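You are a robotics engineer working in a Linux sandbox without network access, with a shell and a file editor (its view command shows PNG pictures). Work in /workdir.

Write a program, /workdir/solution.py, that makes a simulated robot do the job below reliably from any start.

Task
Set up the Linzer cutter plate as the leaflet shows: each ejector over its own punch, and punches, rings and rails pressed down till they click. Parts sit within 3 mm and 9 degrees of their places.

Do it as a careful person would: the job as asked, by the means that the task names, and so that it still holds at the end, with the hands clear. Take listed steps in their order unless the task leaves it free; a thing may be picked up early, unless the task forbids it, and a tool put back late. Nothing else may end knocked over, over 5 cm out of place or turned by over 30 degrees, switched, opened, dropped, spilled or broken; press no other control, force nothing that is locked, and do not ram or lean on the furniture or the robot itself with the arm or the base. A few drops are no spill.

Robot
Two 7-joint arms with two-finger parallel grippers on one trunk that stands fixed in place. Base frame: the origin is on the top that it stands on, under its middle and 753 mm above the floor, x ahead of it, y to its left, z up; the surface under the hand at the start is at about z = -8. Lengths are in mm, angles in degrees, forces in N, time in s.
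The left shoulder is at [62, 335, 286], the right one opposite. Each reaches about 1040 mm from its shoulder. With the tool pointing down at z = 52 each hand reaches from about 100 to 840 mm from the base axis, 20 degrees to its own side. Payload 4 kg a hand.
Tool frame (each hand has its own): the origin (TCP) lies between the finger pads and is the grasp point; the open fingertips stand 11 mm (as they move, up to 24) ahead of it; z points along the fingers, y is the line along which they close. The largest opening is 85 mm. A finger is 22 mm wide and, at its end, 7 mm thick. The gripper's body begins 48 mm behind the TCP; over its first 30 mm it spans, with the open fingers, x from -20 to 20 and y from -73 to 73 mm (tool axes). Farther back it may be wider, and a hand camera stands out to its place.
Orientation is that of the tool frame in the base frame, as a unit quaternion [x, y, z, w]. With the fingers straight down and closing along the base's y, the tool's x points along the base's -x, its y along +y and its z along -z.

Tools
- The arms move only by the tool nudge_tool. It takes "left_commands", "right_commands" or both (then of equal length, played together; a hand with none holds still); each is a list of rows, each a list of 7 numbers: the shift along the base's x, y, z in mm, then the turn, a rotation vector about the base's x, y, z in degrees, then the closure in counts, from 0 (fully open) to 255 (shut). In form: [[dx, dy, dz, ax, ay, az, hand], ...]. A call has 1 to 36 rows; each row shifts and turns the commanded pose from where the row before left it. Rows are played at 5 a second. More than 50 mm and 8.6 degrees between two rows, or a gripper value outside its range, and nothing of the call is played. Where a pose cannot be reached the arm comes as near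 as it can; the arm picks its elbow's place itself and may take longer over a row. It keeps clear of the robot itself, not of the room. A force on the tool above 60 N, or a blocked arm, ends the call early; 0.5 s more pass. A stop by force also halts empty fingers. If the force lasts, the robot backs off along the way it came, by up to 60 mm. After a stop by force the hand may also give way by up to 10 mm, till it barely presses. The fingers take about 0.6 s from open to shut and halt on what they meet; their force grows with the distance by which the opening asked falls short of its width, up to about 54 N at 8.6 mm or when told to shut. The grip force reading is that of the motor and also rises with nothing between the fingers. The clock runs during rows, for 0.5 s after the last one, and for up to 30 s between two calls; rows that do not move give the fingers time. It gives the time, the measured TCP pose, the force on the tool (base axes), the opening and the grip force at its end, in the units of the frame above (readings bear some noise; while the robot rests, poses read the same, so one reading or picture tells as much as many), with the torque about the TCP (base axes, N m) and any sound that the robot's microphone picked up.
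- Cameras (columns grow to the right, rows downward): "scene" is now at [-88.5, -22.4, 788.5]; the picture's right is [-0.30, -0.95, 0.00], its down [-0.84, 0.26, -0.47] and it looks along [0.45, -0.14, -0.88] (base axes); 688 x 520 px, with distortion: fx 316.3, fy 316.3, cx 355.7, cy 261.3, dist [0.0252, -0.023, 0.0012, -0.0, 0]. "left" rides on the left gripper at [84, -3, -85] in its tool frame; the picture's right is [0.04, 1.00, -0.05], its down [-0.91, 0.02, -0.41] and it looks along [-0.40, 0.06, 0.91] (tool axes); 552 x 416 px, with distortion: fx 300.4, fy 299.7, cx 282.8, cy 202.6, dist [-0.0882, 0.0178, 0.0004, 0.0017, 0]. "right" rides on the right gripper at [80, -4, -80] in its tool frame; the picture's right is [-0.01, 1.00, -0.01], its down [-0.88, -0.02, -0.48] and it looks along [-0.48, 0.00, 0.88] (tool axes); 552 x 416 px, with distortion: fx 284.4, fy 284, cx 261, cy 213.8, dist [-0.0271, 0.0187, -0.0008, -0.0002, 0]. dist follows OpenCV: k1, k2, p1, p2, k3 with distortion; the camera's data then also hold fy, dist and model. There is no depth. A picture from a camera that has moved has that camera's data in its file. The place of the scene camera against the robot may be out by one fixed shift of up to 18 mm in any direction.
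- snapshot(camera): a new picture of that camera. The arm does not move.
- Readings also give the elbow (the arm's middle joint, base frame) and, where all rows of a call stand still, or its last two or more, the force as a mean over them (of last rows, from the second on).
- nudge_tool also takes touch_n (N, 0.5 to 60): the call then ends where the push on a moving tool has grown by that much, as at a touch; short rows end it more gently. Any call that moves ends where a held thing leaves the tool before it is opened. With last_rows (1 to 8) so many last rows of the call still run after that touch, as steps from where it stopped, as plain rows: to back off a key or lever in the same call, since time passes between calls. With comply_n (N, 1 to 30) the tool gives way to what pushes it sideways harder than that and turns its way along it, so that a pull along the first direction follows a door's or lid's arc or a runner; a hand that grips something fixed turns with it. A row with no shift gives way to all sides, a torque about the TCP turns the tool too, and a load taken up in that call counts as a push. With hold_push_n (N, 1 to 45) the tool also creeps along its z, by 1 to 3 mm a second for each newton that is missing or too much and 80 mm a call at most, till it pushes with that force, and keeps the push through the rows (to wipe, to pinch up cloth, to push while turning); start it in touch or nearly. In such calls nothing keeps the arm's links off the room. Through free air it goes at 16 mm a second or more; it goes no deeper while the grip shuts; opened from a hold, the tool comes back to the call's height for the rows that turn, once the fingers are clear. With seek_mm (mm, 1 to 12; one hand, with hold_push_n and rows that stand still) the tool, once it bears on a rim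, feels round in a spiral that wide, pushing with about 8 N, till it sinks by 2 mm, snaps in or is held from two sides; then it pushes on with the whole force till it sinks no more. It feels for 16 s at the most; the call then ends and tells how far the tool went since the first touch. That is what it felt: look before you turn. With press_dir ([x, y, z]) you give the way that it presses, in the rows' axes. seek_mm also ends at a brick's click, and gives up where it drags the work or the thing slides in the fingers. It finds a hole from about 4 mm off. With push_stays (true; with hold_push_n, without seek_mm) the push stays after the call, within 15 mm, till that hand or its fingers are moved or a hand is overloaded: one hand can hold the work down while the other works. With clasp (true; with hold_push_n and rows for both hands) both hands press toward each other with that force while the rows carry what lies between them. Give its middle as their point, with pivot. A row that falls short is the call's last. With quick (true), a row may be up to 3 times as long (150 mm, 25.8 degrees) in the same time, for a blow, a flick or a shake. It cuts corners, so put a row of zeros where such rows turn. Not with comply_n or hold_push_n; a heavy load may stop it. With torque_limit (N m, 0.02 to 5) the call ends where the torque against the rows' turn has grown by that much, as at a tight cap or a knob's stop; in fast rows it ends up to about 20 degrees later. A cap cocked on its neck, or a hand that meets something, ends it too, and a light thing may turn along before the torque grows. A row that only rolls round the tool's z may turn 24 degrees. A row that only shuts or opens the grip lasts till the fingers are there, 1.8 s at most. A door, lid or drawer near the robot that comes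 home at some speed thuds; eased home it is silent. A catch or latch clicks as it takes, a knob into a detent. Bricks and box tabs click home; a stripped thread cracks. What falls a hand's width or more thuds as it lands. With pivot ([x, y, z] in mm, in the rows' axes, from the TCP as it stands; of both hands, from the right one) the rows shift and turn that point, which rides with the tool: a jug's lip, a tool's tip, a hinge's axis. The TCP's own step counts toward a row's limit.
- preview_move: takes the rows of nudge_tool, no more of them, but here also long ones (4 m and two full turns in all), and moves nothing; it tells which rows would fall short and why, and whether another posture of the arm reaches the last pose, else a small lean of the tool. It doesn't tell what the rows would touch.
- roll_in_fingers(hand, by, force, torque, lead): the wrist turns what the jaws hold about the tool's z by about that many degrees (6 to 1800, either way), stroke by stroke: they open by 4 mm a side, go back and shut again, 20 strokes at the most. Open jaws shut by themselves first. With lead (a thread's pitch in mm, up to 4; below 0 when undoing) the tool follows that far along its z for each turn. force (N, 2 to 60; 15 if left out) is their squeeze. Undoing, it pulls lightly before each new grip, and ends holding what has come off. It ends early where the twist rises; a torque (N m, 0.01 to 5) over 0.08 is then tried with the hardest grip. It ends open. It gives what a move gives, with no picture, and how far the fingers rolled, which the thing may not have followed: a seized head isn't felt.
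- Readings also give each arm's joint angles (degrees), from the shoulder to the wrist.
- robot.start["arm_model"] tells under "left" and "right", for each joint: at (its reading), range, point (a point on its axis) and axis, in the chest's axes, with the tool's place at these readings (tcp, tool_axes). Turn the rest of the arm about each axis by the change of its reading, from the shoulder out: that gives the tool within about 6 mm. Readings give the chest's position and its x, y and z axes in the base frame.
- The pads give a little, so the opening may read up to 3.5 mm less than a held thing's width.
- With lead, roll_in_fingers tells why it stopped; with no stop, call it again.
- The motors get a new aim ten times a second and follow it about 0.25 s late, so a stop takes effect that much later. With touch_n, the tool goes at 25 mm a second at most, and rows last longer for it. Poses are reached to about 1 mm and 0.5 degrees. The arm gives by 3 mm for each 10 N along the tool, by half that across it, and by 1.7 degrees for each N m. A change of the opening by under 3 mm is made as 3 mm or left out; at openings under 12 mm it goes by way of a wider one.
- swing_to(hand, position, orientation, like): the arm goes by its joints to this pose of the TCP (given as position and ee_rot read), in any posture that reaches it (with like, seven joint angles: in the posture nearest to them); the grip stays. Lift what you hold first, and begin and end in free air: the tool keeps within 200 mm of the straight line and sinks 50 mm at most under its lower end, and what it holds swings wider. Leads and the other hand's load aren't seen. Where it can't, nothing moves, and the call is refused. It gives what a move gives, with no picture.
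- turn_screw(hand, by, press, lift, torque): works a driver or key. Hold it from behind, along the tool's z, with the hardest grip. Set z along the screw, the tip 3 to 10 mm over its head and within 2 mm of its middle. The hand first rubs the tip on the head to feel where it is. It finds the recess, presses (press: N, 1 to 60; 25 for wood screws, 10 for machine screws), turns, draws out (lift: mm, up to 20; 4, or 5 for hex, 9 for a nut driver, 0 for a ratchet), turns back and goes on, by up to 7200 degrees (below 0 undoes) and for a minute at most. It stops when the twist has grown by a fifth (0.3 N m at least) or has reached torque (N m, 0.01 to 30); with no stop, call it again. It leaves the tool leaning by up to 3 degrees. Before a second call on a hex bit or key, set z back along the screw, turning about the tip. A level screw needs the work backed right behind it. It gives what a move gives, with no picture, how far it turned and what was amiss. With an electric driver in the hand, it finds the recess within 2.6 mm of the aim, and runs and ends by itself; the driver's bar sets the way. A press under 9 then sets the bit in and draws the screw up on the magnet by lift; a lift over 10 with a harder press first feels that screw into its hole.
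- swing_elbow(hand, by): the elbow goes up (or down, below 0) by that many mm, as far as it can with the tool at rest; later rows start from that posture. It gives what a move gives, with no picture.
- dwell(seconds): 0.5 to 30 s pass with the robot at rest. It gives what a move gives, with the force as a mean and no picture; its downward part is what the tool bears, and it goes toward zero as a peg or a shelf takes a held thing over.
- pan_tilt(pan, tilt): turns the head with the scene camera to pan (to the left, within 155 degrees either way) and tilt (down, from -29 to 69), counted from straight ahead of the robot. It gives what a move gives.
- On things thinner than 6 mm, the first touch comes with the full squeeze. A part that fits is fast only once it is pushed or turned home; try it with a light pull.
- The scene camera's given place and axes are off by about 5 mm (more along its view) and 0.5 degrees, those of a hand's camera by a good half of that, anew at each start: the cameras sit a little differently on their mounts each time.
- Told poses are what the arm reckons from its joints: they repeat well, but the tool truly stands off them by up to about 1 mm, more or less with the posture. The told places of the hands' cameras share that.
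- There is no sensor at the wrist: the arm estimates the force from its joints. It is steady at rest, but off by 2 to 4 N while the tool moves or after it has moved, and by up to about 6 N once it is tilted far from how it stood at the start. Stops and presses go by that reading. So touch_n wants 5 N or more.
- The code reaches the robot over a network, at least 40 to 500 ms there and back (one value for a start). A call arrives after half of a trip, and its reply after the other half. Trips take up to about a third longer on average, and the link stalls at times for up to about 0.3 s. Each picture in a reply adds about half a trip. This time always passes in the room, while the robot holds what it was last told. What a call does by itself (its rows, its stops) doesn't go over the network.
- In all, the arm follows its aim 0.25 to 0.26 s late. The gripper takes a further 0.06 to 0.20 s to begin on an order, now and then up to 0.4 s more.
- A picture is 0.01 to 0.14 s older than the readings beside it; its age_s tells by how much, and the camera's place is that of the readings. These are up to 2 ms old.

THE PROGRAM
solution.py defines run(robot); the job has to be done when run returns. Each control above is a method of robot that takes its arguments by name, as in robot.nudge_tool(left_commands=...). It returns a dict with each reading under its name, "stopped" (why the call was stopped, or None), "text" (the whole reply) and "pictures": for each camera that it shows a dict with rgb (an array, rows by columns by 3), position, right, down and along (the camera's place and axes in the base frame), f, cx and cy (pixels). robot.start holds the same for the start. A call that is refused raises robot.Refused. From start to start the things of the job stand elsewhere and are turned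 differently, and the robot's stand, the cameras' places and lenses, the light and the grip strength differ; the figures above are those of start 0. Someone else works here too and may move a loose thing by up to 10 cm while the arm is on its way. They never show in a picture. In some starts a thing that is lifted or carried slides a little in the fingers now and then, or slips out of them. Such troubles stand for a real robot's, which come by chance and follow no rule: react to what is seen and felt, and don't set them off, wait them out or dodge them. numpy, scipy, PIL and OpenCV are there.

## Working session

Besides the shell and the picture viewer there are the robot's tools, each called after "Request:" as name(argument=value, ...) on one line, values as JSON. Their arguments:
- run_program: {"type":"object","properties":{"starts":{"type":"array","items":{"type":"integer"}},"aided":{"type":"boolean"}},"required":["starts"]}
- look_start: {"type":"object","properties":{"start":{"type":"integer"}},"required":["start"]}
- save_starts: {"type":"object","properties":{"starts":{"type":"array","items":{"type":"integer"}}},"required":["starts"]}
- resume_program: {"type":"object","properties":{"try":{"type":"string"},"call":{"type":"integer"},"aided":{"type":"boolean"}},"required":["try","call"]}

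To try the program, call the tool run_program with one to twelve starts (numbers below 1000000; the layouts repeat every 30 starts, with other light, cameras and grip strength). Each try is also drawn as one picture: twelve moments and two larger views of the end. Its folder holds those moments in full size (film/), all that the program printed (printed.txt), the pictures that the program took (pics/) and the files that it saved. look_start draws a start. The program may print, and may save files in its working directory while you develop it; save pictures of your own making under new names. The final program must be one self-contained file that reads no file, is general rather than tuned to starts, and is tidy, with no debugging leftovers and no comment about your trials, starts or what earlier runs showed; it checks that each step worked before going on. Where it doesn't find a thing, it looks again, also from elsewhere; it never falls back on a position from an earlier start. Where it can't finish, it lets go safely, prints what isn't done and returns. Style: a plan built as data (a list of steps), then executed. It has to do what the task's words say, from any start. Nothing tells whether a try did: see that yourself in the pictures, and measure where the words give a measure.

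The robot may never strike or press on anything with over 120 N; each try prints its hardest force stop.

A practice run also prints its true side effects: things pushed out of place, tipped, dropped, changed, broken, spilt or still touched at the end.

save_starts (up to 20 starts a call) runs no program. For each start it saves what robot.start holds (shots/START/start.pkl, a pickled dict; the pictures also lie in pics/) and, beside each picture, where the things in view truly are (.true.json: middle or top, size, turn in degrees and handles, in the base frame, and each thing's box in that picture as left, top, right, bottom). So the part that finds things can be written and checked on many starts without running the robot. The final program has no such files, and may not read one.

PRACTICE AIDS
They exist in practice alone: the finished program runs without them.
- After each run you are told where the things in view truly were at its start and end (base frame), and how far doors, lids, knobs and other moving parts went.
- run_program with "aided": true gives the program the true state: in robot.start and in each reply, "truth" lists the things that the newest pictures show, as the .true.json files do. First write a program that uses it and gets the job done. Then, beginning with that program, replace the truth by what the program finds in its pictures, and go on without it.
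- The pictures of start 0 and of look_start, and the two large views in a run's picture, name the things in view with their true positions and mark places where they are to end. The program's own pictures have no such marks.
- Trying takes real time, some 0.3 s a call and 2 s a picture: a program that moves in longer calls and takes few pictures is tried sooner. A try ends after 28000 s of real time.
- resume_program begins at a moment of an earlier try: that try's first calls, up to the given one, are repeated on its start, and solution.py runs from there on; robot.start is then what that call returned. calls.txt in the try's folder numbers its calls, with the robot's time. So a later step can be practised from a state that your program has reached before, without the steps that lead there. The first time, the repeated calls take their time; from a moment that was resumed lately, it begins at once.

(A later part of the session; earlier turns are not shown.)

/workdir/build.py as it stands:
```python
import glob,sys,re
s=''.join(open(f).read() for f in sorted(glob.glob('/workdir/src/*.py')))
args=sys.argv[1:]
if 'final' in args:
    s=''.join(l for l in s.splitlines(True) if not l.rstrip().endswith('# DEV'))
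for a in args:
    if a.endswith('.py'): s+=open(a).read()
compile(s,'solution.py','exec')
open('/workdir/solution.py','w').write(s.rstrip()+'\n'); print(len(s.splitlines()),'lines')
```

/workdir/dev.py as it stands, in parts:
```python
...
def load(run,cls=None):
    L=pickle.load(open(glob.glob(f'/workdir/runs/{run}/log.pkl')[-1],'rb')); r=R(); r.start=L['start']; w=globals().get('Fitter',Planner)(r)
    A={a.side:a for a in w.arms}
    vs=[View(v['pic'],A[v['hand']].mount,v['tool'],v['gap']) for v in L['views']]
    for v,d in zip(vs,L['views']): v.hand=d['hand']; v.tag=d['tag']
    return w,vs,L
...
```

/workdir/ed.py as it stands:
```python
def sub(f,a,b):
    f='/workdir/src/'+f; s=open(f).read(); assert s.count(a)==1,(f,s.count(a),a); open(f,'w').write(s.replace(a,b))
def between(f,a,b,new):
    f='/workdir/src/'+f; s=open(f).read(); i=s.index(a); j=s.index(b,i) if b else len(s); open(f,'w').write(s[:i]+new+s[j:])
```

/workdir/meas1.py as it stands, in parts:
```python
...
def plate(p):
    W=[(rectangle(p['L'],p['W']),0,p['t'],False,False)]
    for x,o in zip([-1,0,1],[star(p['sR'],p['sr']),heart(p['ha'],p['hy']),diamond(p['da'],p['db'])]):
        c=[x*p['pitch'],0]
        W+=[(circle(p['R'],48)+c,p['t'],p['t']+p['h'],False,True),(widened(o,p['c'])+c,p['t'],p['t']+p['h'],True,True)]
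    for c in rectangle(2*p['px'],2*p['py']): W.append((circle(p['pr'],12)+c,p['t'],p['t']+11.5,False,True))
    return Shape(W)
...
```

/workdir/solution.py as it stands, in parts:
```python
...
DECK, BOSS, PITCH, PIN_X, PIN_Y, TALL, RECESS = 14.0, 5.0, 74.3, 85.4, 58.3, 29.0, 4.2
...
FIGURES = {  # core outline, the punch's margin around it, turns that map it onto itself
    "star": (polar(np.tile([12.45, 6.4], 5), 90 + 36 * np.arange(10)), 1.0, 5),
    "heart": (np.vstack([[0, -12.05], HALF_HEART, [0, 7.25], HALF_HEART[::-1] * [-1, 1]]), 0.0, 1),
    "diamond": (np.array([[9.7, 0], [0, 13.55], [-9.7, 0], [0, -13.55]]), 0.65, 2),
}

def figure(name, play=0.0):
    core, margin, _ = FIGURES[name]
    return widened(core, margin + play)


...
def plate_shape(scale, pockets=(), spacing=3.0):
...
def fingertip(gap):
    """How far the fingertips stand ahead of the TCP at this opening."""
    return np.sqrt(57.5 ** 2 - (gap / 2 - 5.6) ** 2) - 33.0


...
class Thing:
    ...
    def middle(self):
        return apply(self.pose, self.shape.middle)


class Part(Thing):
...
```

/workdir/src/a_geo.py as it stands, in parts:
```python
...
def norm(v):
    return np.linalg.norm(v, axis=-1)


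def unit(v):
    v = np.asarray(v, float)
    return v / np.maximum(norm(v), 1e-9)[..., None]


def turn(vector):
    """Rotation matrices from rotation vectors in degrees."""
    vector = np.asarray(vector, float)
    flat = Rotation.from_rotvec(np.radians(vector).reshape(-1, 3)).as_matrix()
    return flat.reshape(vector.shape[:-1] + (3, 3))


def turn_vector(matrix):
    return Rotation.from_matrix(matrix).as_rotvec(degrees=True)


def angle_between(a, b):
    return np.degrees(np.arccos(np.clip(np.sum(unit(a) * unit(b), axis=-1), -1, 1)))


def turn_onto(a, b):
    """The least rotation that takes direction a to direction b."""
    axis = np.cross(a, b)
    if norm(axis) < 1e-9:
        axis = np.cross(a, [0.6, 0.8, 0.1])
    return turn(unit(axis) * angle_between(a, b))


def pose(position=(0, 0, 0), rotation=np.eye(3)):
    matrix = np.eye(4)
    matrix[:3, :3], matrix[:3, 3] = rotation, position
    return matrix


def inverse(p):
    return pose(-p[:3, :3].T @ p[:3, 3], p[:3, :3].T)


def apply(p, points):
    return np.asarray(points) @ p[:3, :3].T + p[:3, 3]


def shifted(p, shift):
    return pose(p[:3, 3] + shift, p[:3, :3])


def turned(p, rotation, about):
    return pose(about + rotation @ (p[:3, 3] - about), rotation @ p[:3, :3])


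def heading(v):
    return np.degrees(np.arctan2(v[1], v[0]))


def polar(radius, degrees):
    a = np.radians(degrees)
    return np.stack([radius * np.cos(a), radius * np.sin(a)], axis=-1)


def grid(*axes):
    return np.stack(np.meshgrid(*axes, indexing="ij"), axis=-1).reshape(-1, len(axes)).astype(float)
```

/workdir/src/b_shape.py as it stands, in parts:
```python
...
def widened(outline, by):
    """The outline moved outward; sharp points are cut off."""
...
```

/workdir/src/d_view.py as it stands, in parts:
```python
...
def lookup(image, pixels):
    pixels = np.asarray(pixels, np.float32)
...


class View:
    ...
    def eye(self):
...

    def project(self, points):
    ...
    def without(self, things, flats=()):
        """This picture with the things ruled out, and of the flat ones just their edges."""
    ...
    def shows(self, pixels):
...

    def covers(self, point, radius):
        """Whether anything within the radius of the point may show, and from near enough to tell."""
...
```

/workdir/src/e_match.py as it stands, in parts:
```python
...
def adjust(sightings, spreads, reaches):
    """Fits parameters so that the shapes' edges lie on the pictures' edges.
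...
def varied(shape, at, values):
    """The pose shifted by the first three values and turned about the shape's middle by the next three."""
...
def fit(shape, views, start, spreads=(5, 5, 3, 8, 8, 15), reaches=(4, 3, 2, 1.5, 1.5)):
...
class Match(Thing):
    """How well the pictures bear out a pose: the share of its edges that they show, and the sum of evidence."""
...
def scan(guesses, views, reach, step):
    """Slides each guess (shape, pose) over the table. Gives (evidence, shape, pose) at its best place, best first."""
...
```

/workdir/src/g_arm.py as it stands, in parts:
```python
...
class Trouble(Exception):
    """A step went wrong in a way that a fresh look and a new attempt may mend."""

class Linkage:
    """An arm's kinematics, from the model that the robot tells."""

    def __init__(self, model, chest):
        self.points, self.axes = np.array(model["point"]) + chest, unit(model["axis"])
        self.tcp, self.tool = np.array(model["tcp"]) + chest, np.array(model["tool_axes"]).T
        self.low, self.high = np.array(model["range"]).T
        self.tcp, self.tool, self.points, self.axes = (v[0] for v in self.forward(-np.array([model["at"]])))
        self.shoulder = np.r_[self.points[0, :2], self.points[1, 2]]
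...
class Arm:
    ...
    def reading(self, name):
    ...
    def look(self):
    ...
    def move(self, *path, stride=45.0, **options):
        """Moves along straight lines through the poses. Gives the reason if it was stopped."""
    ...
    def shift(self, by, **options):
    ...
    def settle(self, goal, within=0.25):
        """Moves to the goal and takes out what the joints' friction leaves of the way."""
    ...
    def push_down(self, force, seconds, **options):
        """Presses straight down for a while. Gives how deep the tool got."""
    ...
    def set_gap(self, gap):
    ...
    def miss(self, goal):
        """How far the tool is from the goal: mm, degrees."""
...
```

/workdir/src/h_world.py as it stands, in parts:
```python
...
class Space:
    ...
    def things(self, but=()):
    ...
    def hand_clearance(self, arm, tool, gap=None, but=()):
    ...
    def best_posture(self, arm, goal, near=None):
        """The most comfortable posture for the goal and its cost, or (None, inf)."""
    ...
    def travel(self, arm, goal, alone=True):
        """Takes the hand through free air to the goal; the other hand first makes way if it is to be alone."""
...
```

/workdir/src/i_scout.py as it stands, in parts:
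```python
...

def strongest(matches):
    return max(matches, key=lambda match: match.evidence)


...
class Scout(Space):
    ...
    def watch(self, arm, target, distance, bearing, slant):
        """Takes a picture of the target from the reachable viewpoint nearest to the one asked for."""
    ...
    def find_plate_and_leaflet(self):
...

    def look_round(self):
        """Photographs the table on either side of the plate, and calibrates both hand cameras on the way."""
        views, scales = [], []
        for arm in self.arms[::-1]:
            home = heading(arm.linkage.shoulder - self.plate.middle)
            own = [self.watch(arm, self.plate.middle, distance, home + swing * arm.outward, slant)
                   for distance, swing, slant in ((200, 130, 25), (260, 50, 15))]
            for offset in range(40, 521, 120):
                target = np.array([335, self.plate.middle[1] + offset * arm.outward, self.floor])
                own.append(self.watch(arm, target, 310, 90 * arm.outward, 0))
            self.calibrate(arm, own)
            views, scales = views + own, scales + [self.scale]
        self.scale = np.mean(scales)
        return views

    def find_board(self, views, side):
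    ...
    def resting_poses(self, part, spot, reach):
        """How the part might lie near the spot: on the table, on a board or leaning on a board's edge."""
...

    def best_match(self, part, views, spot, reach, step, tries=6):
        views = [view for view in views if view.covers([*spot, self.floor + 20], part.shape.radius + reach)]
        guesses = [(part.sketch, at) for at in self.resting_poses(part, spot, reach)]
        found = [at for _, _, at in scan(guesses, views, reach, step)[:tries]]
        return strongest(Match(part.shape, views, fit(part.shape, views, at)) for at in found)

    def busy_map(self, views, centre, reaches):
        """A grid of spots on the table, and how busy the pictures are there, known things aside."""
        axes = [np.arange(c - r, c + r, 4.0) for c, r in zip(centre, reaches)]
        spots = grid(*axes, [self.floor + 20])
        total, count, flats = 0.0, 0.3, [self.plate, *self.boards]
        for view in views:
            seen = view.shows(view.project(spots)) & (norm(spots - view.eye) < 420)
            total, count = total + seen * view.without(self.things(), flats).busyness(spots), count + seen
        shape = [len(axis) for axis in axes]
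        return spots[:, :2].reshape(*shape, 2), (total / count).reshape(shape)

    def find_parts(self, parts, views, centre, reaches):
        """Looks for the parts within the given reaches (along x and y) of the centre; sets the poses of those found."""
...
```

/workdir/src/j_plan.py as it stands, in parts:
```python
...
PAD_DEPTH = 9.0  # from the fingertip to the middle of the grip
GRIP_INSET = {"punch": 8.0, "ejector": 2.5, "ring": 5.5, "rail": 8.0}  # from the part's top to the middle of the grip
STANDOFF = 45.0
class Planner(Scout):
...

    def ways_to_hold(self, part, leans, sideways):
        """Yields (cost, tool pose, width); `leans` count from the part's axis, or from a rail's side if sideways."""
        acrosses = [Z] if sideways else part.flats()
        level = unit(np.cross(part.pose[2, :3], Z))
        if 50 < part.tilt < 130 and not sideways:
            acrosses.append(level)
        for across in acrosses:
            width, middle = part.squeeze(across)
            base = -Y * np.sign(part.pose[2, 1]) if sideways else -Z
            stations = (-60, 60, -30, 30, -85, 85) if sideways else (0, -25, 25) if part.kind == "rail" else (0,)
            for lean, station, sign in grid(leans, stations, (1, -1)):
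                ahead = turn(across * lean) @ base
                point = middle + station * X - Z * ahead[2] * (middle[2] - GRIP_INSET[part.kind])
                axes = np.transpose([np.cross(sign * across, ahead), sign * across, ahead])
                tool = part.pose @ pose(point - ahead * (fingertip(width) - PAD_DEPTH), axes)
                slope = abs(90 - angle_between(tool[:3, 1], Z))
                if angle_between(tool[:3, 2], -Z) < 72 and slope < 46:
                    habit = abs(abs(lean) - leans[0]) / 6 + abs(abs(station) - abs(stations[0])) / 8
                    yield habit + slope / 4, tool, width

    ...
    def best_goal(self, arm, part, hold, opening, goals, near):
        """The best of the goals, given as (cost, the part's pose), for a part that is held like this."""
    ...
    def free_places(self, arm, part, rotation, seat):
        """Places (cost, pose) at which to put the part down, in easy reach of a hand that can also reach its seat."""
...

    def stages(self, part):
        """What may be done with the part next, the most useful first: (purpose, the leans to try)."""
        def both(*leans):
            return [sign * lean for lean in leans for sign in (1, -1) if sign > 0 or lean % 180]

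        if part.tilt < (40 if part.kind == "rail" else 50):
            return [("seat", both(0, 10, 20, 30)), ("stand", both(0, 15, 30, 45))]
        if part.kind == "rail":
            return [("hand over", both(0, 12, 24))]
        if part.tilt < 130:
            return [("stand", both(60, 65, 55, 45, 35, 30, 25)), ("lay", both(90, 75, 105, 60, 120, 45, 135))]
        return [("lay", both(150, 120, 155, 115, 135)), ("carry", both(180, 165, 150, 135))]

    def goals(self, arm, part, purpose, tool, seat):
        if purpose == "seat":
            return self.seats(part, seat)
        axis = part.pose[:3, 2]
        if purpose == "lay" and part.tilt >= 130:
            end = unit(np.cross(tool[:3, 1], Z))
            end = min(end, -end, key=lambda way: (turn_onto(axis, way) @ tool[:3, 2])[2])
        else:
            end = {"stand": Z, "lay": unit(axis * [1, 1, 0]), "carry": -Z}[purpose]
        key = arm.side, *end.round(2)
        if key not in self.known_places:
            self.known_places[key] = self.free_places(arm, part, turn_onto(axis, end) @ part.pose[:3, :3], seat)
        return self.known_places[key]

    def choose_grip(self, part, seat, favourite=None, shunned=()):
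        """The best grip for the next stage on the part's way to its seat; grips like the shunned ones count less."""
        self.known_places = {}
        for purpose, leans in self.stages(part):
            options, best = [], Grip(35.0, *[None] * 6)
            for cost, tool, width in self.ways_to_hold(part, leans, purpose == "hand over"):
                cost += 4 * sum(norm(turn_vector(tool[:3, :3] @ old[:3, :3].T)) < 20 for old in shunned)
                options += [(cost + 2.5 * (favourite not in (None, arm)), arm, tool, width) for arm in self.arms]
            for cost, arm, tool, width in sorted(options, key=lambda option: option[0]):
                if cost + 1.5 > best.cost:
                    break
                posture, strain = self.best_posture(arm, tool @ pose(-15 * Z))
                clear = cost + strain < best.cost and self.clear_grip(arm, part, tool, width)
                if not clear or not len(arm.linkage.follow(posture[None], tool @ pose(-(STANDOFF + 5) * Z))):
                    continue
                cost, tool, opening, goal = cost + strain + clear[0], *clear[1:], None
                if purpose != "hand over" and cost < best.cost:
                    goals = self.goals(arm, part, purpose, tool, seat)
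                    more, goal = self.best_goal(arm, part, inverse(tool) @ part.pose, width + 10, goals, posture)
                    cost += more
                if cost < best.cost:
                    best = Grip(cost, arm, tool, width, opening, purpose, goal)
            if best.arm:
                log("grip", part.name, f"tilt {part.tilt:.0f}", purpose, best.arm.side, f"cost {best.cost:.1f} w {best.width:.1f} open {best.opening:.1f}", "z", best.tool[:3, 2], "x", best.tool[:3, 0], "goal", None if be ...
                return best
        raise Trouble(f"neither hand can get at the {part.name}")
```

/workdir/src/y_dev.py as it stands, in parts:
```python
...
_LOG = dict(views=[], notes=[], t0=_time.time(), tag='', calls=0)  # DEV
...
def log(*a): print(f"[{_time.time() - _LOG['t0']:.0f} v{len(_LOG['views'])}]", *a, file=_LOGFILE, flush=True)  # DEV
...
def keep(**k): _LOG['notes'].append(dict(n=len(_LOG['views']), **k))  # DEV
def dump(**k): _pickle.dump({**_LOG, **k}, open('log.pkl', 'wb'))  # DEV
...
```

```bash
cd /workdir && python3 - <<'EOF'
from ed import *
sub('j_plan.py','''            base = -Y * np.sign(part.pose[2, 1]) if sideways else -Z
            stations = (-60, 60, -30, 30, -85, 85) if sideways else (0, -25, 25) if part.kind == "rail" else (0,)
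''','''            base, stations = (np.cross(level, Z) if sideways else -Z), (0,)
            if part.kind == "rail":
                base = -Y * np.sign(part.pose[2, 1]) if sideways else -Z
                stations = (-68, 68, -88, 88, -35, 35) if sideways else (0, -25, 25)
''')
sub('j_plan.py','or from a rail\'s side if sideways','or from its side if sideways')
between('j_plan.py','    def stages(','    def goals(','''    def stages(self, part):
        """What may be done with the part next, the most useful first: (purpose, the leans to try, sideways)."""
        def both(*leans):
            return [sign * lean for lean in leans for sign in (1, -1) if sign > 0 or lean % 180]

        if part.tilt < (40 if part.kind == "rail" else 50):
            return [("seat", both(0, 10, 20, 30), False), ("stand", both(0, 15, 30, 45), False)]
        if part.kind == "rail":
            return [("hand over", both(0, 12, 24), True)]
        if part.tilt < 130:
            return [("stand", both(60, 65, 55, 45, 35, 30, 25), False),
                    ("lay", both(90, 75, 105, 60, 120, 45, 135), False), ("lay", both(0, 15, 30), True)]
        return [("lay", both(150, 120, 155, 115, 135), False), ("carry", both(180, 165, 150, 135), False)]

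''')
sub('j_plan.py','for purpose, leans in self','for purpose, leans, sideways in self')
sub('j_plan.py','leans, purpose == "hand over"):','leans, sideways):')
s=open('src/i_scout.py').read().rstrip()+'''

    def survey(self):
        """Finds the plate, the boards and every part."""
        self.find_plate_and_leaflet()
        views = self.look_round()
        orders = {order: Match(plate_shape(self.scale, order), views, self.plate.pose) for order in permutations(FIGURES)}
        self.pockets = max(orders, key=lambda order: orders[order].evidence)
        self.plate.shape = orders[self.pockets].shape
        self.boards = self.find_board(views, -1) + self.find_board(views, 1)
        self.parts = [Part(kind, name, self.scale) for kind, name in KIT]
        self.find_parts(self.parts, views, [335, self.plate.middle[1]], [240, 540])

    def hollowness(self, part, views, at):
        """How unevenly shaded the upper end face of a punch in this pose is; None if no picture shows it."""
        face = widened(figure(part.figure), -1.5) * self.scale
        points = np.array([[*p, part.shape.height] for p in grid(*[np.arange(-15, 15, 0.5)] * 2)
                           if cv2.pointPolygonTest(face.astype(np.float32), p, False) > 0])
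        spreads = []
        for view in views:
            pixels = view.project(apply(at, points))
            if 12 < angle_between(view.eye - at[:3, 3], at[:3, 2]) < 66 and view.shows(pixels).mean() > 0.9:
                tones = np.log(lookup(view.rgb.mean(2).astype(np.float32), pixels) + 10)
                trend = points @ np.linalg.lstsq(points, tones, rcond=None)[0]
                spreads.append(np.std(tones - trend))
        return np.mean(spreads) if spreads else None

    def tell_ends(self, part, views):
        """Turns the part's pose so that its z points to its top: for a punch, that is the hollow cutting end."""
        if part.kind == "punch":
            ends = [self.hollowness(part, views, at) for at in (part.pose, part.pose @ part.flip)]
            log("ends", part.name, round(part.tilt), ends)  # DEV
            top, bottom = (HOLLOW if end is None else end for end in ends)
            flipped = bottom > top
        else:
            flipped = part.tilt > 90
        if flipped:
            part.pose = part.pose @ part.flip

    def inspect(self, arm, part, bearing):
        """Takes close pictures of the part and refines its pose. Gives the pictures, or None if it is gone."""
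        target, distance, sides = part.middle, 160, [(bearing + 110, 30), (bearing - 70, 30)]
        if part.kind == "rail" or 50 < part.tilt < 130:
            across = np.cross(part.pose[:3, 0], Z) if part.kind == "rail" else part.pose[:3, 2]
            distance, slant = (200, 22) if part.kind == "rail" else (160, 42)
            sides = [(heading(way), slant) for way in sorted((across, -across), key=lambda w: w[:2] @ polar(1, bearing))]
        views = [self.watch(arm, target, distance, *side) for side in sides]
        others = self.things([part, *self.boards])
        views = [view.without(others, [self.plate]) for view in views]
        rivals = [other for other in self.parts if other.kind == part.kind and other.name != part.name and not other.seated]
        matches = {one: self.best_match(one, views, target[:2], 14, 1.5, part.pose) for one in (part, *rivals)}
        best = max(matches, key=lambda one: matches[one].merit * (1.1 if one is part else 1))
        log("inspect", part.name, arm.side, {one.name: (round(m.share, 2), round(m.merit, 2)) for one, m in matches.items()}, "moved", matches[best].middle - target, [round(Match(best.shape, [v], matches[best].pose).share, 2) for v in views])  # DEV
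        keep(what="inspect", name=best.name, pose=matches[best].pose, count=2)  # DEV
        if matches[best].share < 0.45:
            return None
        part.pose, best.pose = best.pose, matches[best].pose
        self.tell_ends(best, views)
        if best is not part:
            raise Trouble(f"what seemed the {part.name} is the {best.name}")
        return views

    def search_again(self, part, last_seen):
        """Looks for a part that is not where it was: first round that place, then all over the table."""
        part.pose = None
        if last_seen is not None:
            arm = self.nearest_arm(last_seen)
            centre = np.r_[last_seen[:2], self.floor]
            home = heading(arm.linkage.shoulder - centre)
            views = [self.watch(arm, centre, 270, home + swing, 18) for swing in (60, 180, 300)]
            self.find_parts([part], views, centre[:2], [150, 150])
        if part.pose is None:
            views = [view for arm in self.arms for view in self.sweep_side(arm, 15)]
            self.find_parts([part], views, [335, self.plate.middle[1]], [280, 600])
        if part.pose is None:
            raise Trouble(f"the {part.name} is nowhere to be seen")

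    def nearest_arm(self, point):
        return min(self.arms, key=lambda arm: abs(norm((point - arm.linkage.shoulder)[:2]) - 400))


'''
open('src/i_scout.py','w').write(s)
sub('i_scout.py','''            for offset in range(40, 521, 120):
                target = np.array([335, self.plate.middle[1] + offset * arm.outward, self.floor])
                own.append(self.watch(arm, target, 310, 90 * arm.outward, 0))
''','''            own += self.sweep_side(arm, 0)
''')
sub('i_scout.py','''    def look_round(self):''','''    def sweep_side(self, arm, slant):
        """Overlapping pictures of the table, from the plate out to the arm's own side."""
        targets = grid([335], self.plate.middle[1] + np.arange(40, 521, 120) * arm.outward, [self.floor])
        return [self.watch(arm, target, 310, 90 * arm.outward, slant) for target in targets]

    def look_round(self):''')
between('i_scout.py','    def best_match(','    def busy_map(','''    def best_match(self, part, views, spot, reach, step, *hints):
        views = [view for view in views if view.covers([*spot, self.floor + 20], part.shape.radius + reach)]
        guesses = [(part.sketch, at) for at in self.resting_poses(part, spot, reach)]
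        starts = [*hints, *(at for _, _, at in scan(guesses, views, reach, step)[:8 if hints else 5])]
        return strongest(Match(part.shape, views, fit(part.shape, views, at)) for at in starts)

''')
sub('i_scout.py','def strongest(','HOLLOW = 0.06  # unevenness of shading between that of a flat end face and that of a hollow one\n\n\ndef strongest(')
sub('c_parts.py','''

def figure(name''','''KIT = [(kind, name) for kind in ("punch", "ejector") for name in FIGURES] + [("ring", "")] * 3 + [("rail", "")] * 2


def figure(name''')
open('src/k_fit.py','w').write('''# --------------------------------------------------------------------------- handling

class Fitter(Planner):
    """Takes the parts and fits them to the plate."""

    def approach(self, part, seat, shunned):
        """Looks closely at the part and brings an open hand to stand off it. Gives the grip."""
        try:
            grip = self.choose_grip(part, seat, shunned=shunned)
            arm, bearing = grip.arm, heading(grip.tool[:3, 0])
        except Trouble:
            arm, bearing = self.nearest_arm(part.middle), 0.0
        _LOG["tag"] = "inspect"  # DEV
        views = self.inspect(arm, part, bearing)
        if not views:
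            raise Lost(f"the {part.name} is not where it was")
        grip = self.choose_grip(part, seat, arm, shunned)
        hold = inverse(grip.tool) @ part.pose
        self.travel(grip.arm, grip.tool @ pose(-STANDOFF * Z))
        _LOG["tag"] = "standoff"  # DEV
        view = grip.arm.look().without(self.things([part, *self.boards]), [self.plate])
        if grip.arm is arm:
            at = fit(part.shape, [*views, view], part.pose, (2, 2, 2, 3, 3, 4), (3, 2, 1.5))
        else:
            at = fit(part.shape, [view], part.pose, (2, 2, 0.5, 0.5, 0.5, 1), (6, 4, 2, 1.5))
        match = Match(part.shape, [view], at)
        log("standoff", round(match.share, 2), round(match.length), match.middle - part.middle, match.middle)  # DEV
        keep(what="standoff", name=part.name, pose=at, count=1)  # DEV
        if match.share < 0.33 or norm(match.middle - part.middle) > 4:
            raise Lost(f"the {part.name} has moved")
        part.pose = at
        return grip._replace(tool=at @ inverse(hold))

    def take(self, part, grip):
        arm = grip.arm
        arm.set_gap(grip.opening)
        arm.settle(grip.tool @ pose(-30 * Z), 0.6)
        arm.move(arm.aim @ pose(30 * Z), stride=5, touch_n=12)
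        if arm.miss(grip.tool)[0] > 3.5:
            raise Trouble(f"the fingers met something on their way to the {part.name}")
        self.close_on(arm, part, grip.width)
        arm.shift(25 * Z, stride=8)

    def close_on(self, arm, part, width):
        arm.set_gap(0)
        log("closed", part.name, arm.gap, "expected", round(width, 1), "F", arm.reading("force"), arm.reading("finger_force"))  # DEV
        if not 0.5 * min(width, 24) < arm.gap < width + 4:
            raise Trouble(f"the fingers did not close on the {part.name}")
        hold = inverse(arm.tool) @ part.pose
        sides = apply(hold, part.shape.corners)[:, 1]
        arm.held, arm.hold = part, shifted(hold, -Y * (sides.min() + sides.max()) / 2)

    def check_hold(self, arm):
        """Measures how the part sits between the fingers. Gives the picture, with the part ruled out."""
        _LOG["tag"] = "hold"  # DEV
        part, view = arm.held, arm.look()
        if arm.gap < 9:
            raise Lost(f"the {part.name} slipped out")

        def match(start, spreads, reaches):
            def place(values):
                return view.tool @ varied(part.shape, start, values)
            return Match(part.shape, [view], place(adjust(lambda v: [(part.shape, view, place(v))], spreads, reaches)))

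        best = match(arm.hold, (0.6, 0.4, 0.4, 1, 2, 2), (5, 3, 2, 1.5))
        pad = Z * (fingertip(arm.gap) - PAD_DEPTH)
        slid = [shifted(turned(arm.hold, turn(Y * tip), pad), [x, 0, z])
                for x, z, tip in grid((-4, 0, 4), (0, 4, 8), (-16, -8, 0, 8, 16))]
        if part.kind == "punch":
            slid += [arm.hold @ pose(rotation=turn(Z * roll)) for roll in range(-60, 61, 12)]
        other = strongest(match(start, (2, 0.6, 2, 2, 6, 5), (6, 4, 2, 1.5)) for start in slid)
        for m in best, other: log("hold", part.name, round(m.share, 2), round(m.evidence), apply(inverse(view.tool), m.middle) - apply(arm.hold, part.shape.middle), turn_vector((inverse(view.tool) @ m.pose)[:3, :3] @ arm.hold[:3, :3].T), "gap", arm.gap)  # DEV
        if other.share > best.share + 0.08:
            best = other
        keep(what="hold", name=part.name, pose=best.pose, prior=arm.hold, count=1)  # DEV
        arm.hold = inverse(view.tool) @ best.pose
        return view.without([best])

    def let_go(self, arm, spare=10.0, back=40.0):
        part = arm.held
        part.pose, arm.held = arm.tool @ arm.hold, None
        arm.set_gap(min(85.0, arm.gap + spare + 1))
        arm.move(arm.aim @ pose(-back * Z), stride=10)

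    def put_down(self, arm, goal):
        part = arm.held
        self.travel(arm, shifted(goal, 22 * Z) @ inverse(arm.hold))
        self.check_hold(arm)
        at = arm.tool @ arm.hold
        at = turned(at, turn_onto(at[:3, 2], goal[:3, 2]), apply(at, part.shape.middle))
        level, lowest = (apply(p, part.shape.corners)[:, 2].min() for p in (goal, at))
        tool = shifted(at, Z * (level - lowest)) @ inverse(arm.hold)
        arm.move(shifted(tool, 7 * Z), stride=10)
        arm.shift(-7.7 * Z, stride=2, touch_n=7)
        self.let_go(arm, 12)

    def hand_over(self, giver):
        """Passes a rail that is held by its top and underside to the other hand, which takes it by its sides."""
        taker, rail = self.other(giver), giver.held
        station = inverse(giver.hold)[0, 3]
        station = 0.0 if abs(station) > 62 else station - 68 * np.sign(station)
        best = np.inf, None, None
        for x, y, swing, end, top, sign in grid((330, 400), (0, -120, 120), (0, -30, 30), *[(1, -1)] * 3):
            frame = turn(Z * swing)
            ahead = frame @ unit([0, -giver.outward, -1])
            along = frame @ X * end
            giving = pose(rotation=np.transpose([along, np.cross(ahead, along), ahead]))
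            giving = shifted(giving, [x, y, self.floor + 110] - apply(giving @ giver.hold, rail.shape.middle))
            grip = pose(rail.shape.middle + station * X, np.transpose([-sign * top * X, sign * Y, -top * Z]))
            grip = grip @ pose(Z * (GRIP_INSET["rail"] - rail.shape.middle[2] - fingertip(18) + PAD_DEPTH))
            taking = giving @ giver.hold @ grip
            if taking[2, 2] < 0 and min(self.hand_clearance(giver, giving),
                                        self.hand_clearance(taker, taking @ pose(-STANDOFF * Z))) > 25:
                cost = sum(self.best_posture(arm, tool, arm.posture)[1] for arm, tool in ((giver, giving), (taker, taking)))
                best = min(best, (cost + abs(y - rail.middle[1]) / 300, giving, grip), key=lambda entry: entry[0])
        cost, giving, grip = best
        log("handover", round(cost, 1), giving[:3, 3])  # DEV
        if giving is None:
            raise Trouble("the hands have no place to meet")
        self.travel(giver, giving)
        self.check_hold(giver)
        rail.pose = giver.tool @ giver.hold
        taker.set_gap(50)
        self.travel(taker, rail.pose @ grip @ pose(-130 * Z), alone=False)
        taker.move(rail.pose @ grip @ pose(-30 * Z), stride=20)
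        taker.move(rail.pose @ grip, stride=5, touch_n=12)
        if taker.miss(rail.pose @ grip)[0] > 3.5:
            raise Trouble("the second hand did not get to the rail")
        self.close_on(taker, rail, 18 * self.scale)
        self.let_go(giver, 22, 110)

    def check_plate(self, view):
        """Refines the plate's pose from a close picture."""
        view = view.without(self.things([self.plate, *self.boards]))
        at = fit(self.plate.shape, [view], self.plate.pose, (2, 2, 0.7, 0.01, 0.01, 0.7), (6, 4, 2, 1.5))
        match = Match(self.plate.shape, [view], at)
        log("plate", round(match.share, 2), round(match.length), match.middle - self.plate.middle, turn_vector(at[:3, :3] @ self.plate.pose[:3, :3].T)[2].round(2))  # DEV
        keep(what="plate", name="plate", pose=at, count=1)  # DEV
        if match.share < 0.45:
            raise Trouble("the plate has moved")
        self.move_plate(at)

    def move_plate(self, at):
        for part in self.parts:
            if part.seated:
                part.pose = at @ inverse(self.plate.pose) @ part.pose
        self.plate.pose = at

    def insert(self, arm, seat):
        """Lowers the held part into its seat (a pose on the plate) and presses it home."""
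        part = arm.held
        self.travel(arm, shifted(self.plate.pose @ seat, Z * (part.entry + 14)) @ inverse(arm.hold))
        self.check_plate(self.check_hold(arm))
        home = self.plate.pose @ seat @ inverse(arm.hold)
        arm.settle(shifted(home, Z * (part.entry + 2.5)))
        arm.clicked = False
        def state(what): log(what, "off", arm.tool[:3, 3] - home[:3, 3], turn_vector(arm.tool[:3, :3] @ home[:3, :3].T), "F", arm.reading("force"), "gap", arm.gap, "click", arm.clicked)  # DEV
        state("above")  # DEV
        arm.shift(-Z * (part.entry + 2.5), stride=2, touch_n=7)
        state("lowered")  # DEV
        force = 8 if part.kind == "ejector" else 45
        if arm.tool[2, 3] > home[2, 3] + 2.0:
            arm.push_down(force, 1, seek_mm=2.5)
            state("sought")  # DEV
        if part.kind != "ejector" and not arm.clicked:
            arm.push_down(force, 2)
            state("pressed")  # DEV
        arm.move(shifted(arm.tool, Z * 0.3))
        state("eased")  # DEV
        self.let_go(arm, 8, 45)

    def check_seated(self, arm, part, seat):
        arm.set_gap(85)
        _LOG["tag"] = "verify"  # DEV
        view = arm.look()
        self.check_plate(view)
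        view = view.without(self.things([part, self.plate, *self.boards]))
        match = Match(part.shape, [view], fit(part.shape, [view], self.plate.pose @ seat, (1, 1, 3, 2, 2, 5), (6, 4, 2, 1.5)))
        error = inverse(self.plate.pose @ seat) @ match.pose
        log("seated?", part.name, round(match.share, 2), error[:3, 3], turn_vector(error[:3, :3]), "click", arm.clicked)  # DEV
        keep(what="verify", name=part.name, pose=match.pose, count=1)  # DEV
        part.pose, part.seated = match.pose, True

    def advance(self, part, seat, shunned):
        """Takes the part once, and brings it a stage nearer to its seat."""
        grip = self.approach(part, seat, shunned)
        arm, goal = grip.arm, grip.goal
        shunned.append(grip.tool)
        self.take(part, grip)
        if grip.purpose == "hand over":
            self.hand_over(arm)
            arm = self.other(arm)
            goal = self.best_goal(arm, part, arm.hold, arm.gap + 10, self.seats(part, seat), arm.posture)[1]
        if grip.purpose in ("seat", "hand over"):
            self.insert(arm, inverse(self.plate.pose) @ goal)
            self.check_seated(arm, part, inverse(self.plate.pose) @ goal)
        else:
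            self.put_down(arm, goal)
            arm.set_gap(85)
        shunned.clear()


''')
sub('k_fit.py','''            self.insert(arm, inverse(self.plate.pose) @ goal)
            self.check_seated(arm, part, inverse(self.plate.pose) @ goal)
''','''            seat = inverse(self.plate.pose) @ goal
            self.insert(arm, seat)
            self.check_seated(arm, part, seat)
''')
sub('k_fit.py','''        self.close_on(taker, rail, 18 * self.scale)
''','''        self.close_on(taker, rail, 18 * self.scale)
        if taker.hold[2, 2] > 0:
            taker.hold = taker.hold @ rail.flip
''')
sub('g_arm.py','''class Linkage:''','''class Lost(Trouble):
    """The part at hand is not where it was thought to be."""


class Linkage:''')
EOF
cat > t_exp.py <<'EOF'
def run(robot):
    import traceback
    w=Fitter(robot)
    try:
        w.survey(); log(w.pockets)
        seats=[(x,0,z) for z in (DECK,DECK+BOSS,DECK) for x in (-PITCH,0,PITCH)]+[(0,PIN_Y,DECK),(0,-PIN_Y,DECK)]
        for p,st in zip(w.parts,seats):
            log('=====',p.name)
            for k in range(4):
                if not p.seated: w.advance(p,pose(np.array(st)*w.scale),[])
    except Exception as e: print(traceback.format_exc()[-600:])
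    dump(start=robot.start,mounts=[a.mount for a in w.arms],scale=w.scale); print('done',len(_LOG['views']))
EOF
python3 build.py t_exp.py; python3 t5.py 29 11
```

```text
1552 lines
29 stap:seat l2/2 |heap:seat r1/2 |diap:lay r5/1 stan l5/30 seat r1/0 |stae:seat l1/1 |heae:seat l2/1 |diae:seat r2/1 |rin:seat r3/8 |rin:seat r1/2 |rin:seat r2/1 |rai:hand r0/5 |rai:seat r5/10 
11 stap:seat r2/2 |heap:seat l4/9 |diap:lay r5/3 stan r6/25 seat l1/0 |stae:seat r2/1 |heae:seat r3/2 |diae:seat r3/2 |rin:seat l2/2 |rin:seat r2/24 |rin:seat l1/2 |rai:hand l2/7 |rai:hand l2/1 
```

Request:
run_program(starts=[1], aided=true)

```text
start 1: the program ran to its end; ended at 128 s after 53 calls; force stops 0; side effects: none; picture: runs/008_start1/film.png
truly, at the start (base frame, mm): star ejector middle [386.0, 337.0, 20.0], turned 65.0 degrees; heart ejector middle [240.0, 388.0, 20.0], turned -94.0 degrees; diamond ejector middle [411.0, 280.0, 20.0], turned 77.0 degrees; star punch middle [254.0, 280.0, 27.0], turned -130.0 degrees; fluted ring middle [315.0, -217.0, 27.0], turned -133.0 degrees; heart punch middle [465.0, 191.0, 24.0], turned -92.0 degrees; fluted ring middle [201.0, -233.0, 22.0], turned 21.0 degrees; diamond punch middle [230.0, 200.0, 23.0], turned 171.0 degrees; fluted ring middle [182.0, -133.0, 14.0], turned 29.0 degrees; roller rail middle [415.0, -274.0, 21.0], turned -104.0 degrees; roller rail middle [277.0, -352.0, 21.0], turned 74.0 degrees; cutter plate leaflet middle [600.0, -20.0, 136.0], turned -90.0 degrees; ring board middle [354.0, -293.0, 6.0], turned -90.0 degrees; punch board middle [359.0, 257.0, 6.0], turned -90.0 degrees; cutter plate middle [357.0, -18.0, 14.0], turned -90.0 degrees
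truly, at the end (base frame, mm): star ejector middle [386.0, 337.0, 20.0], turned 65.0 degrees; heart ejector middle [240.0, 388.0, 20.0], turned -94.0 degrees; diamond ejector middle [411.0, 280.0, 20.0], turned 77.0 degrees; star punch middle [313.0, 240.0, 27.0], turned -129.0 degrees; fluted ring middle [315.0, -217.0, 27.0], turned -133.0 degrees; heart punch middle [465.0, 201.0, 20.0], turned -92.0 degrees; fluted ring middle [201.0, -233.0, 22.0], turned 21.0 degrees; diamond punch middle [230.0, 200.0, 23.0], turned 173.0 degrees; fluted ring middle [182.0, -133.0, 14.0], turned 29.0 degrees; roller rail middle [415.0, -274.0, 21.0], turned -104.0 degrees; roller rail middle [277.0, -352.0, 21.0], turned 74.0 degrees; punch board middle [359.0, 257.0, 6.0], turned -90.0 degrees; cutter plate middle [357.0, -18.0, 14.0], turned -90.0 degrees
Traceback (most recent call last):
  File "solution.py", line 1550, in run
    if not p.seated: w.advance(p,pose(np.array(st)*w.scale),[])
                     ~~~~~~~~~^^^^^^^^^^^^^^^^^^^^^^^^^^^^^^^^^
  File "solution.py", line 1512, in advance
    grip = self.approach(part, seat, shunned)
  File "solution.py", line 1340, in approach
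    raise Lost(f"the {part.name} is not where it was")
<run_path>.Lost: the star punch is not where it was

done 16
```

```bash
cd /workdir && wc -l src/* | tr '\n' ' '; python3 - <<'EOF'
from ed import *
s=open('src/k_fit.py').read().rstrip()+'''

    def free_hands(self):
        """After a mishap: puts down what is still held, opens the hands and lifts them."""
        for arm in self.arms:
            part = arm.held
            if part and (arm.gap < 9 or self.other(arm).held is part):
                part.pose, arm.held = arm.tool @ arm.hold, None
            elif part:
                arm.shift(Z * max(0.0, self.floor + 90 - arm.aim[2, 3]), stride=8)
                part.pose = arm.tool @ arm.hold
                places = self.free_places(arm, part, part.pose[:3, :3], np.eye(4))
                goal = self.best_goal(arm, part, arm.hold, arm.gap + 12, places, arm.posture)[1]
                if goal is None:
                    raise Trouble(f"there is no room to put the {part.name} down")
                self.put_down(arm, goal)
            arm.shift(Z * max(0.0, self.floor + 100 - arm.aim[2, 3]), stride=10)
            arm.set_gap(85)

    def easiest(self, name, seat):
        """Of the loose parts of this name, the one that is easiest to take."""
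        def cost(part):
            try:
                return np.inf if part.pose is None else self.choose_grip(part, seat).cost + 10 * part.mishaps
            except Trouble:
                return 1000.0

        loose = [part for part in self.parts if part.name == name and not part.seated]
        return min(loose, key=cost) if len(loose) > 1 else loose[0]

    def fit_part(self, name, seat):
        """Fits a part of this name into the seat. Tells whether it did."""
        part, shunned, lost = self.easiest(name, seat), [], False
        while not part.seated and part.mishaps < 6:
            try:
                if lost or part.pose is None:
                    self.search_again(part, None if part.pose is None else part.middle)
                    lost = False
                self.advance(part, seat, shunned)
            except Trouble as trouble:
                log("TROUBLE", trouble)  # DEV
                print(f"Trying again: {trouble}.")
                part.mishaps += 1
                lost = isinstance(trouble, Lost) or any(arm.held and arm.gap < 9 for arm in self.arms)
                self.free_hands()
        return part.seated


'''
open('src/k_fit.py','w').write(s)
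sub('c_parts.py','self.kind, self.figure, self.seated = kind, figure_name, False','self.kind, self.figure, self.seated, self.mishaps = kind, figure_name, False, 0')
open('src/m_run.py','w').write('''# --------------------------------------------------------------------------- the job

Step = namedtuple("Step", "part place seat")


def make_plan(pockets, scale):
    """The leaflet's steps in their order: which part goes into which seat, given as a pose on the plate."""
    bosses = list(zip(pockets, (-PITCH, 0, PITCH)))
    steps = ([(f"{name} punch", "in its pocket", (x, 0, DECK)) for name, x in bosses]
             + [(f"{name} ejector", "over its punch", (x, 0, DECK + BOSS)) for name, x in bosses]
             + [("ring", f"round the {name}", (x, 0, DECK)) for name, x in bosses]
             + [("rail", "on the far pins", (0, PIN_Y, DECK)), ("rail", "on the near pins", (0, -PIN_Y, DECK))])
    return [Step(part, place, pose(scale * np.array(seat))) for part, place, seat in steps]


def run(robot):
    robot = dev_wrap(robot)  # DEV
    fitter = dev_resume(robot)  # DEV
    if fitter: return dev_run(fitter)  # DEV
    fitter = Fitter(robot)
    return dev_run(fitter)  # DEV
''')
open('src/y_dev.py','a').write('''import os as _os, json as _json  # DEV
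_CFG = _json.load(open('/workdir/cfg.json')) if 'CFG' not in globals() and _os.path.exists('/workdir/cfg.json') else globals().get('CFG', {})  # DEV
class dev_wrap:  # DEV
    def __init__(s, r): s.r, s.start, s.Refused = r, r.start, r.Refused  # DEV
    def __getattr__(s, n):  # DEV
        def f(**k): _LOG['calls'] += 1; return getattr(s.r, n)(**k)  # DEV
        return f  # DEV
class _P(_pickle.Pickler):  # DEV
    def persistent_id(s, o): return 'robot' if isinstance(o, dev_wrap) else o.__name__ if isinstance(o, type) and globals().get(o.__name__) is o and o.__module__ == __name__ else None  # DEV
def dev_load(f, robot):  # DEV
    u = _pickle.Unpickler(open(f, 'rb')); u.persistent_load = lambda i: robot if i == 'robot' else globals()[i]; return u.load()  # DEV
def dev_state(w):  # DEV
    import copyreg  # DEV
    for k in ('pictures', 'arm_model'): w.arms[0].readings.pop(k, None)  # DEV
    _P(open(f"state{_LOG['calls']:04d}.pkl", 'wb')).dump(w)  # DEV
def dev_resume(robot):  # DEV
    if robot.start['clock'] > 1: _LOG['calls'] = int(_CFG['state'][-8:-4]); w = dev_load(_CFG['state'], robot); w.arms[0].readings.update(robot.start); return w  # DEV
def dev_run(w):  # DEV
    try:  # DEV
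        if not w.parts: w.survey(); w.done = 0  # DEV
        for step in make_plan(w.pockets, w.scale)[w.done:_CFG.get('until', 99)]:  # DEV
            dev_state(w); log('=====', step.part, step.place, 'call', _LOG['calls'])  # DEV
            if w.done not in _CFG.get('skip', []) and not w.fit_part(step.part, step.seat): print('NOT DONE', step.part); break  # DEV
            w.done += 1  # DEV
    except Exception:  # DEV
        import traceback; print(traceback.format_exc()[-700:]); log(traceback.format_exc())  # DEV
    dev_state(w); dump(start=w.robot.start, mounts=[a.mount for a in w.arms], scale=w.scale)  # DEV
''')
EOF
echo '{"until":3}' > cfg.json; python3 build.py
```

```text
   90 src/a_geo.py    91 src/b_shape.py   163 src/c_parts.py   112 src/d_view.py   133 src/e_match.py   208 src/g_arm.py   105 src/h_world.py   268 src/i_scout.py   154 src/j_plan.py   205 src/k_fit.py    11 src/y_dev.py  1540 total 1633 lines
```

Request:
run_program(starts=[1], aided=true)

```text
start 1: the program ran to its end; ended at 9139 s after 5025 calls; force stops 0; side effects: none; picture: runs/009_start1/film.png
truly, at the start (base frame, mm): star ejector middle [386.0, 337.0, 20.0], turned 65.0 degrees; heart ejector middle [240.0, 388.0, 20.0], turned -94.0 degrees; diamond ejector middle [411.0, 280.0, 20.0], turned 77.0 degrees; star punch middle [254.0, 280.0, 27.0], turned -130.0 degrees; fluted ring middle [315.0, -217.0, 27.0], turned -133.0 degrees; heart punch middle [465.0, 191.0, 24.0], turned -92.0 degrees; fluted ring middle [201.0, -233.0, 22.0], turned 21.0 degrees; diamond punch middle [230.0, 200.0, 23.0], turned 171.0 degrees; fluted ring middle [182.0, -133.0, 14.0], turned 29.0 degrees; roller rail middle [415.0, -274.0, 21.0], turned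 -104.0 degrees; roller rail middle [277.0, -352.0, 21.0], turned 74.0 degrees; cutter plate leaflet middle [600.0, -20.0, 136.0], turned -90.0 degrees; ring board middle [354.0, -293.0, 6.0], turned -90.0 degrees; punch board middle [359.0, 257.0, 6.0], turned -90.0 degrees; cutter plate middle [357.0, -18.0, 14.0], turned -90.0 degrees
truly, at the end (base frame, mm): star ejector middle [387.0, 359.0, 20.0], turned 65.0 degrees; heart ejector middle [242.0, 412.0, 20.0], turned -92.0 degrees; diamond ejector middle [413.0, 302.0, 20.0], turned 78.0 degrees; star punch middle [357.0, 55.0, 29.0], turned -162.0 degrees; fluted ring middle [315.0, -217.0, 27.0], turned -133.0 degrees; heart punch middle [350.0, 201.0, 20.0], turned -42.0 degrees; fluted ring middle [201.0, -233.0, 22.0], turned 21.0 degrees; diamond punch middle [235.0, 226.0, 21.0], turned 76.0 degrees; fluted ring middle [182.0, -133.0, 14.0], turned 29.0 degrees; roller rail middle [415.0, -274.0, 21.0], turned -104.0 degrees; roller rail middle [277.0, -352.0, 21.0], turned 74.0 degrees; punch board middle [362.0, 292.0, 6.0], turned -90.0 degrees; cutter plate middle [356.0, -19.0, 14.0], turned -90.0 degrees; cutter plate leaflet middle [600.0, -20.0, 136.0], turned -90.0 degrees
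Trying again: the left hand was stopped on its way: stopped in row 1 (left hand): the held thing left the tool; the commanded pose is now the measured one.
Trying again: the left hand was stopped on its way: stopped in row 4 (left hand): the held thing left the tool; the commanded pose is now the measured one.
Trying again: the left hand was stopped on its way: stopped in row 1 (left hand): the held thing left the tool; the commanded pose is now the measured one.
Trying again: the left hand was stopped on its way: stopped in row 1 (left hand): the held thing left the tool; the commanded pose is now the measured one.
Trying again: the right arm cannot get there.
Trying again: the right arm cannot get there.
NOT DONE heart punch
```

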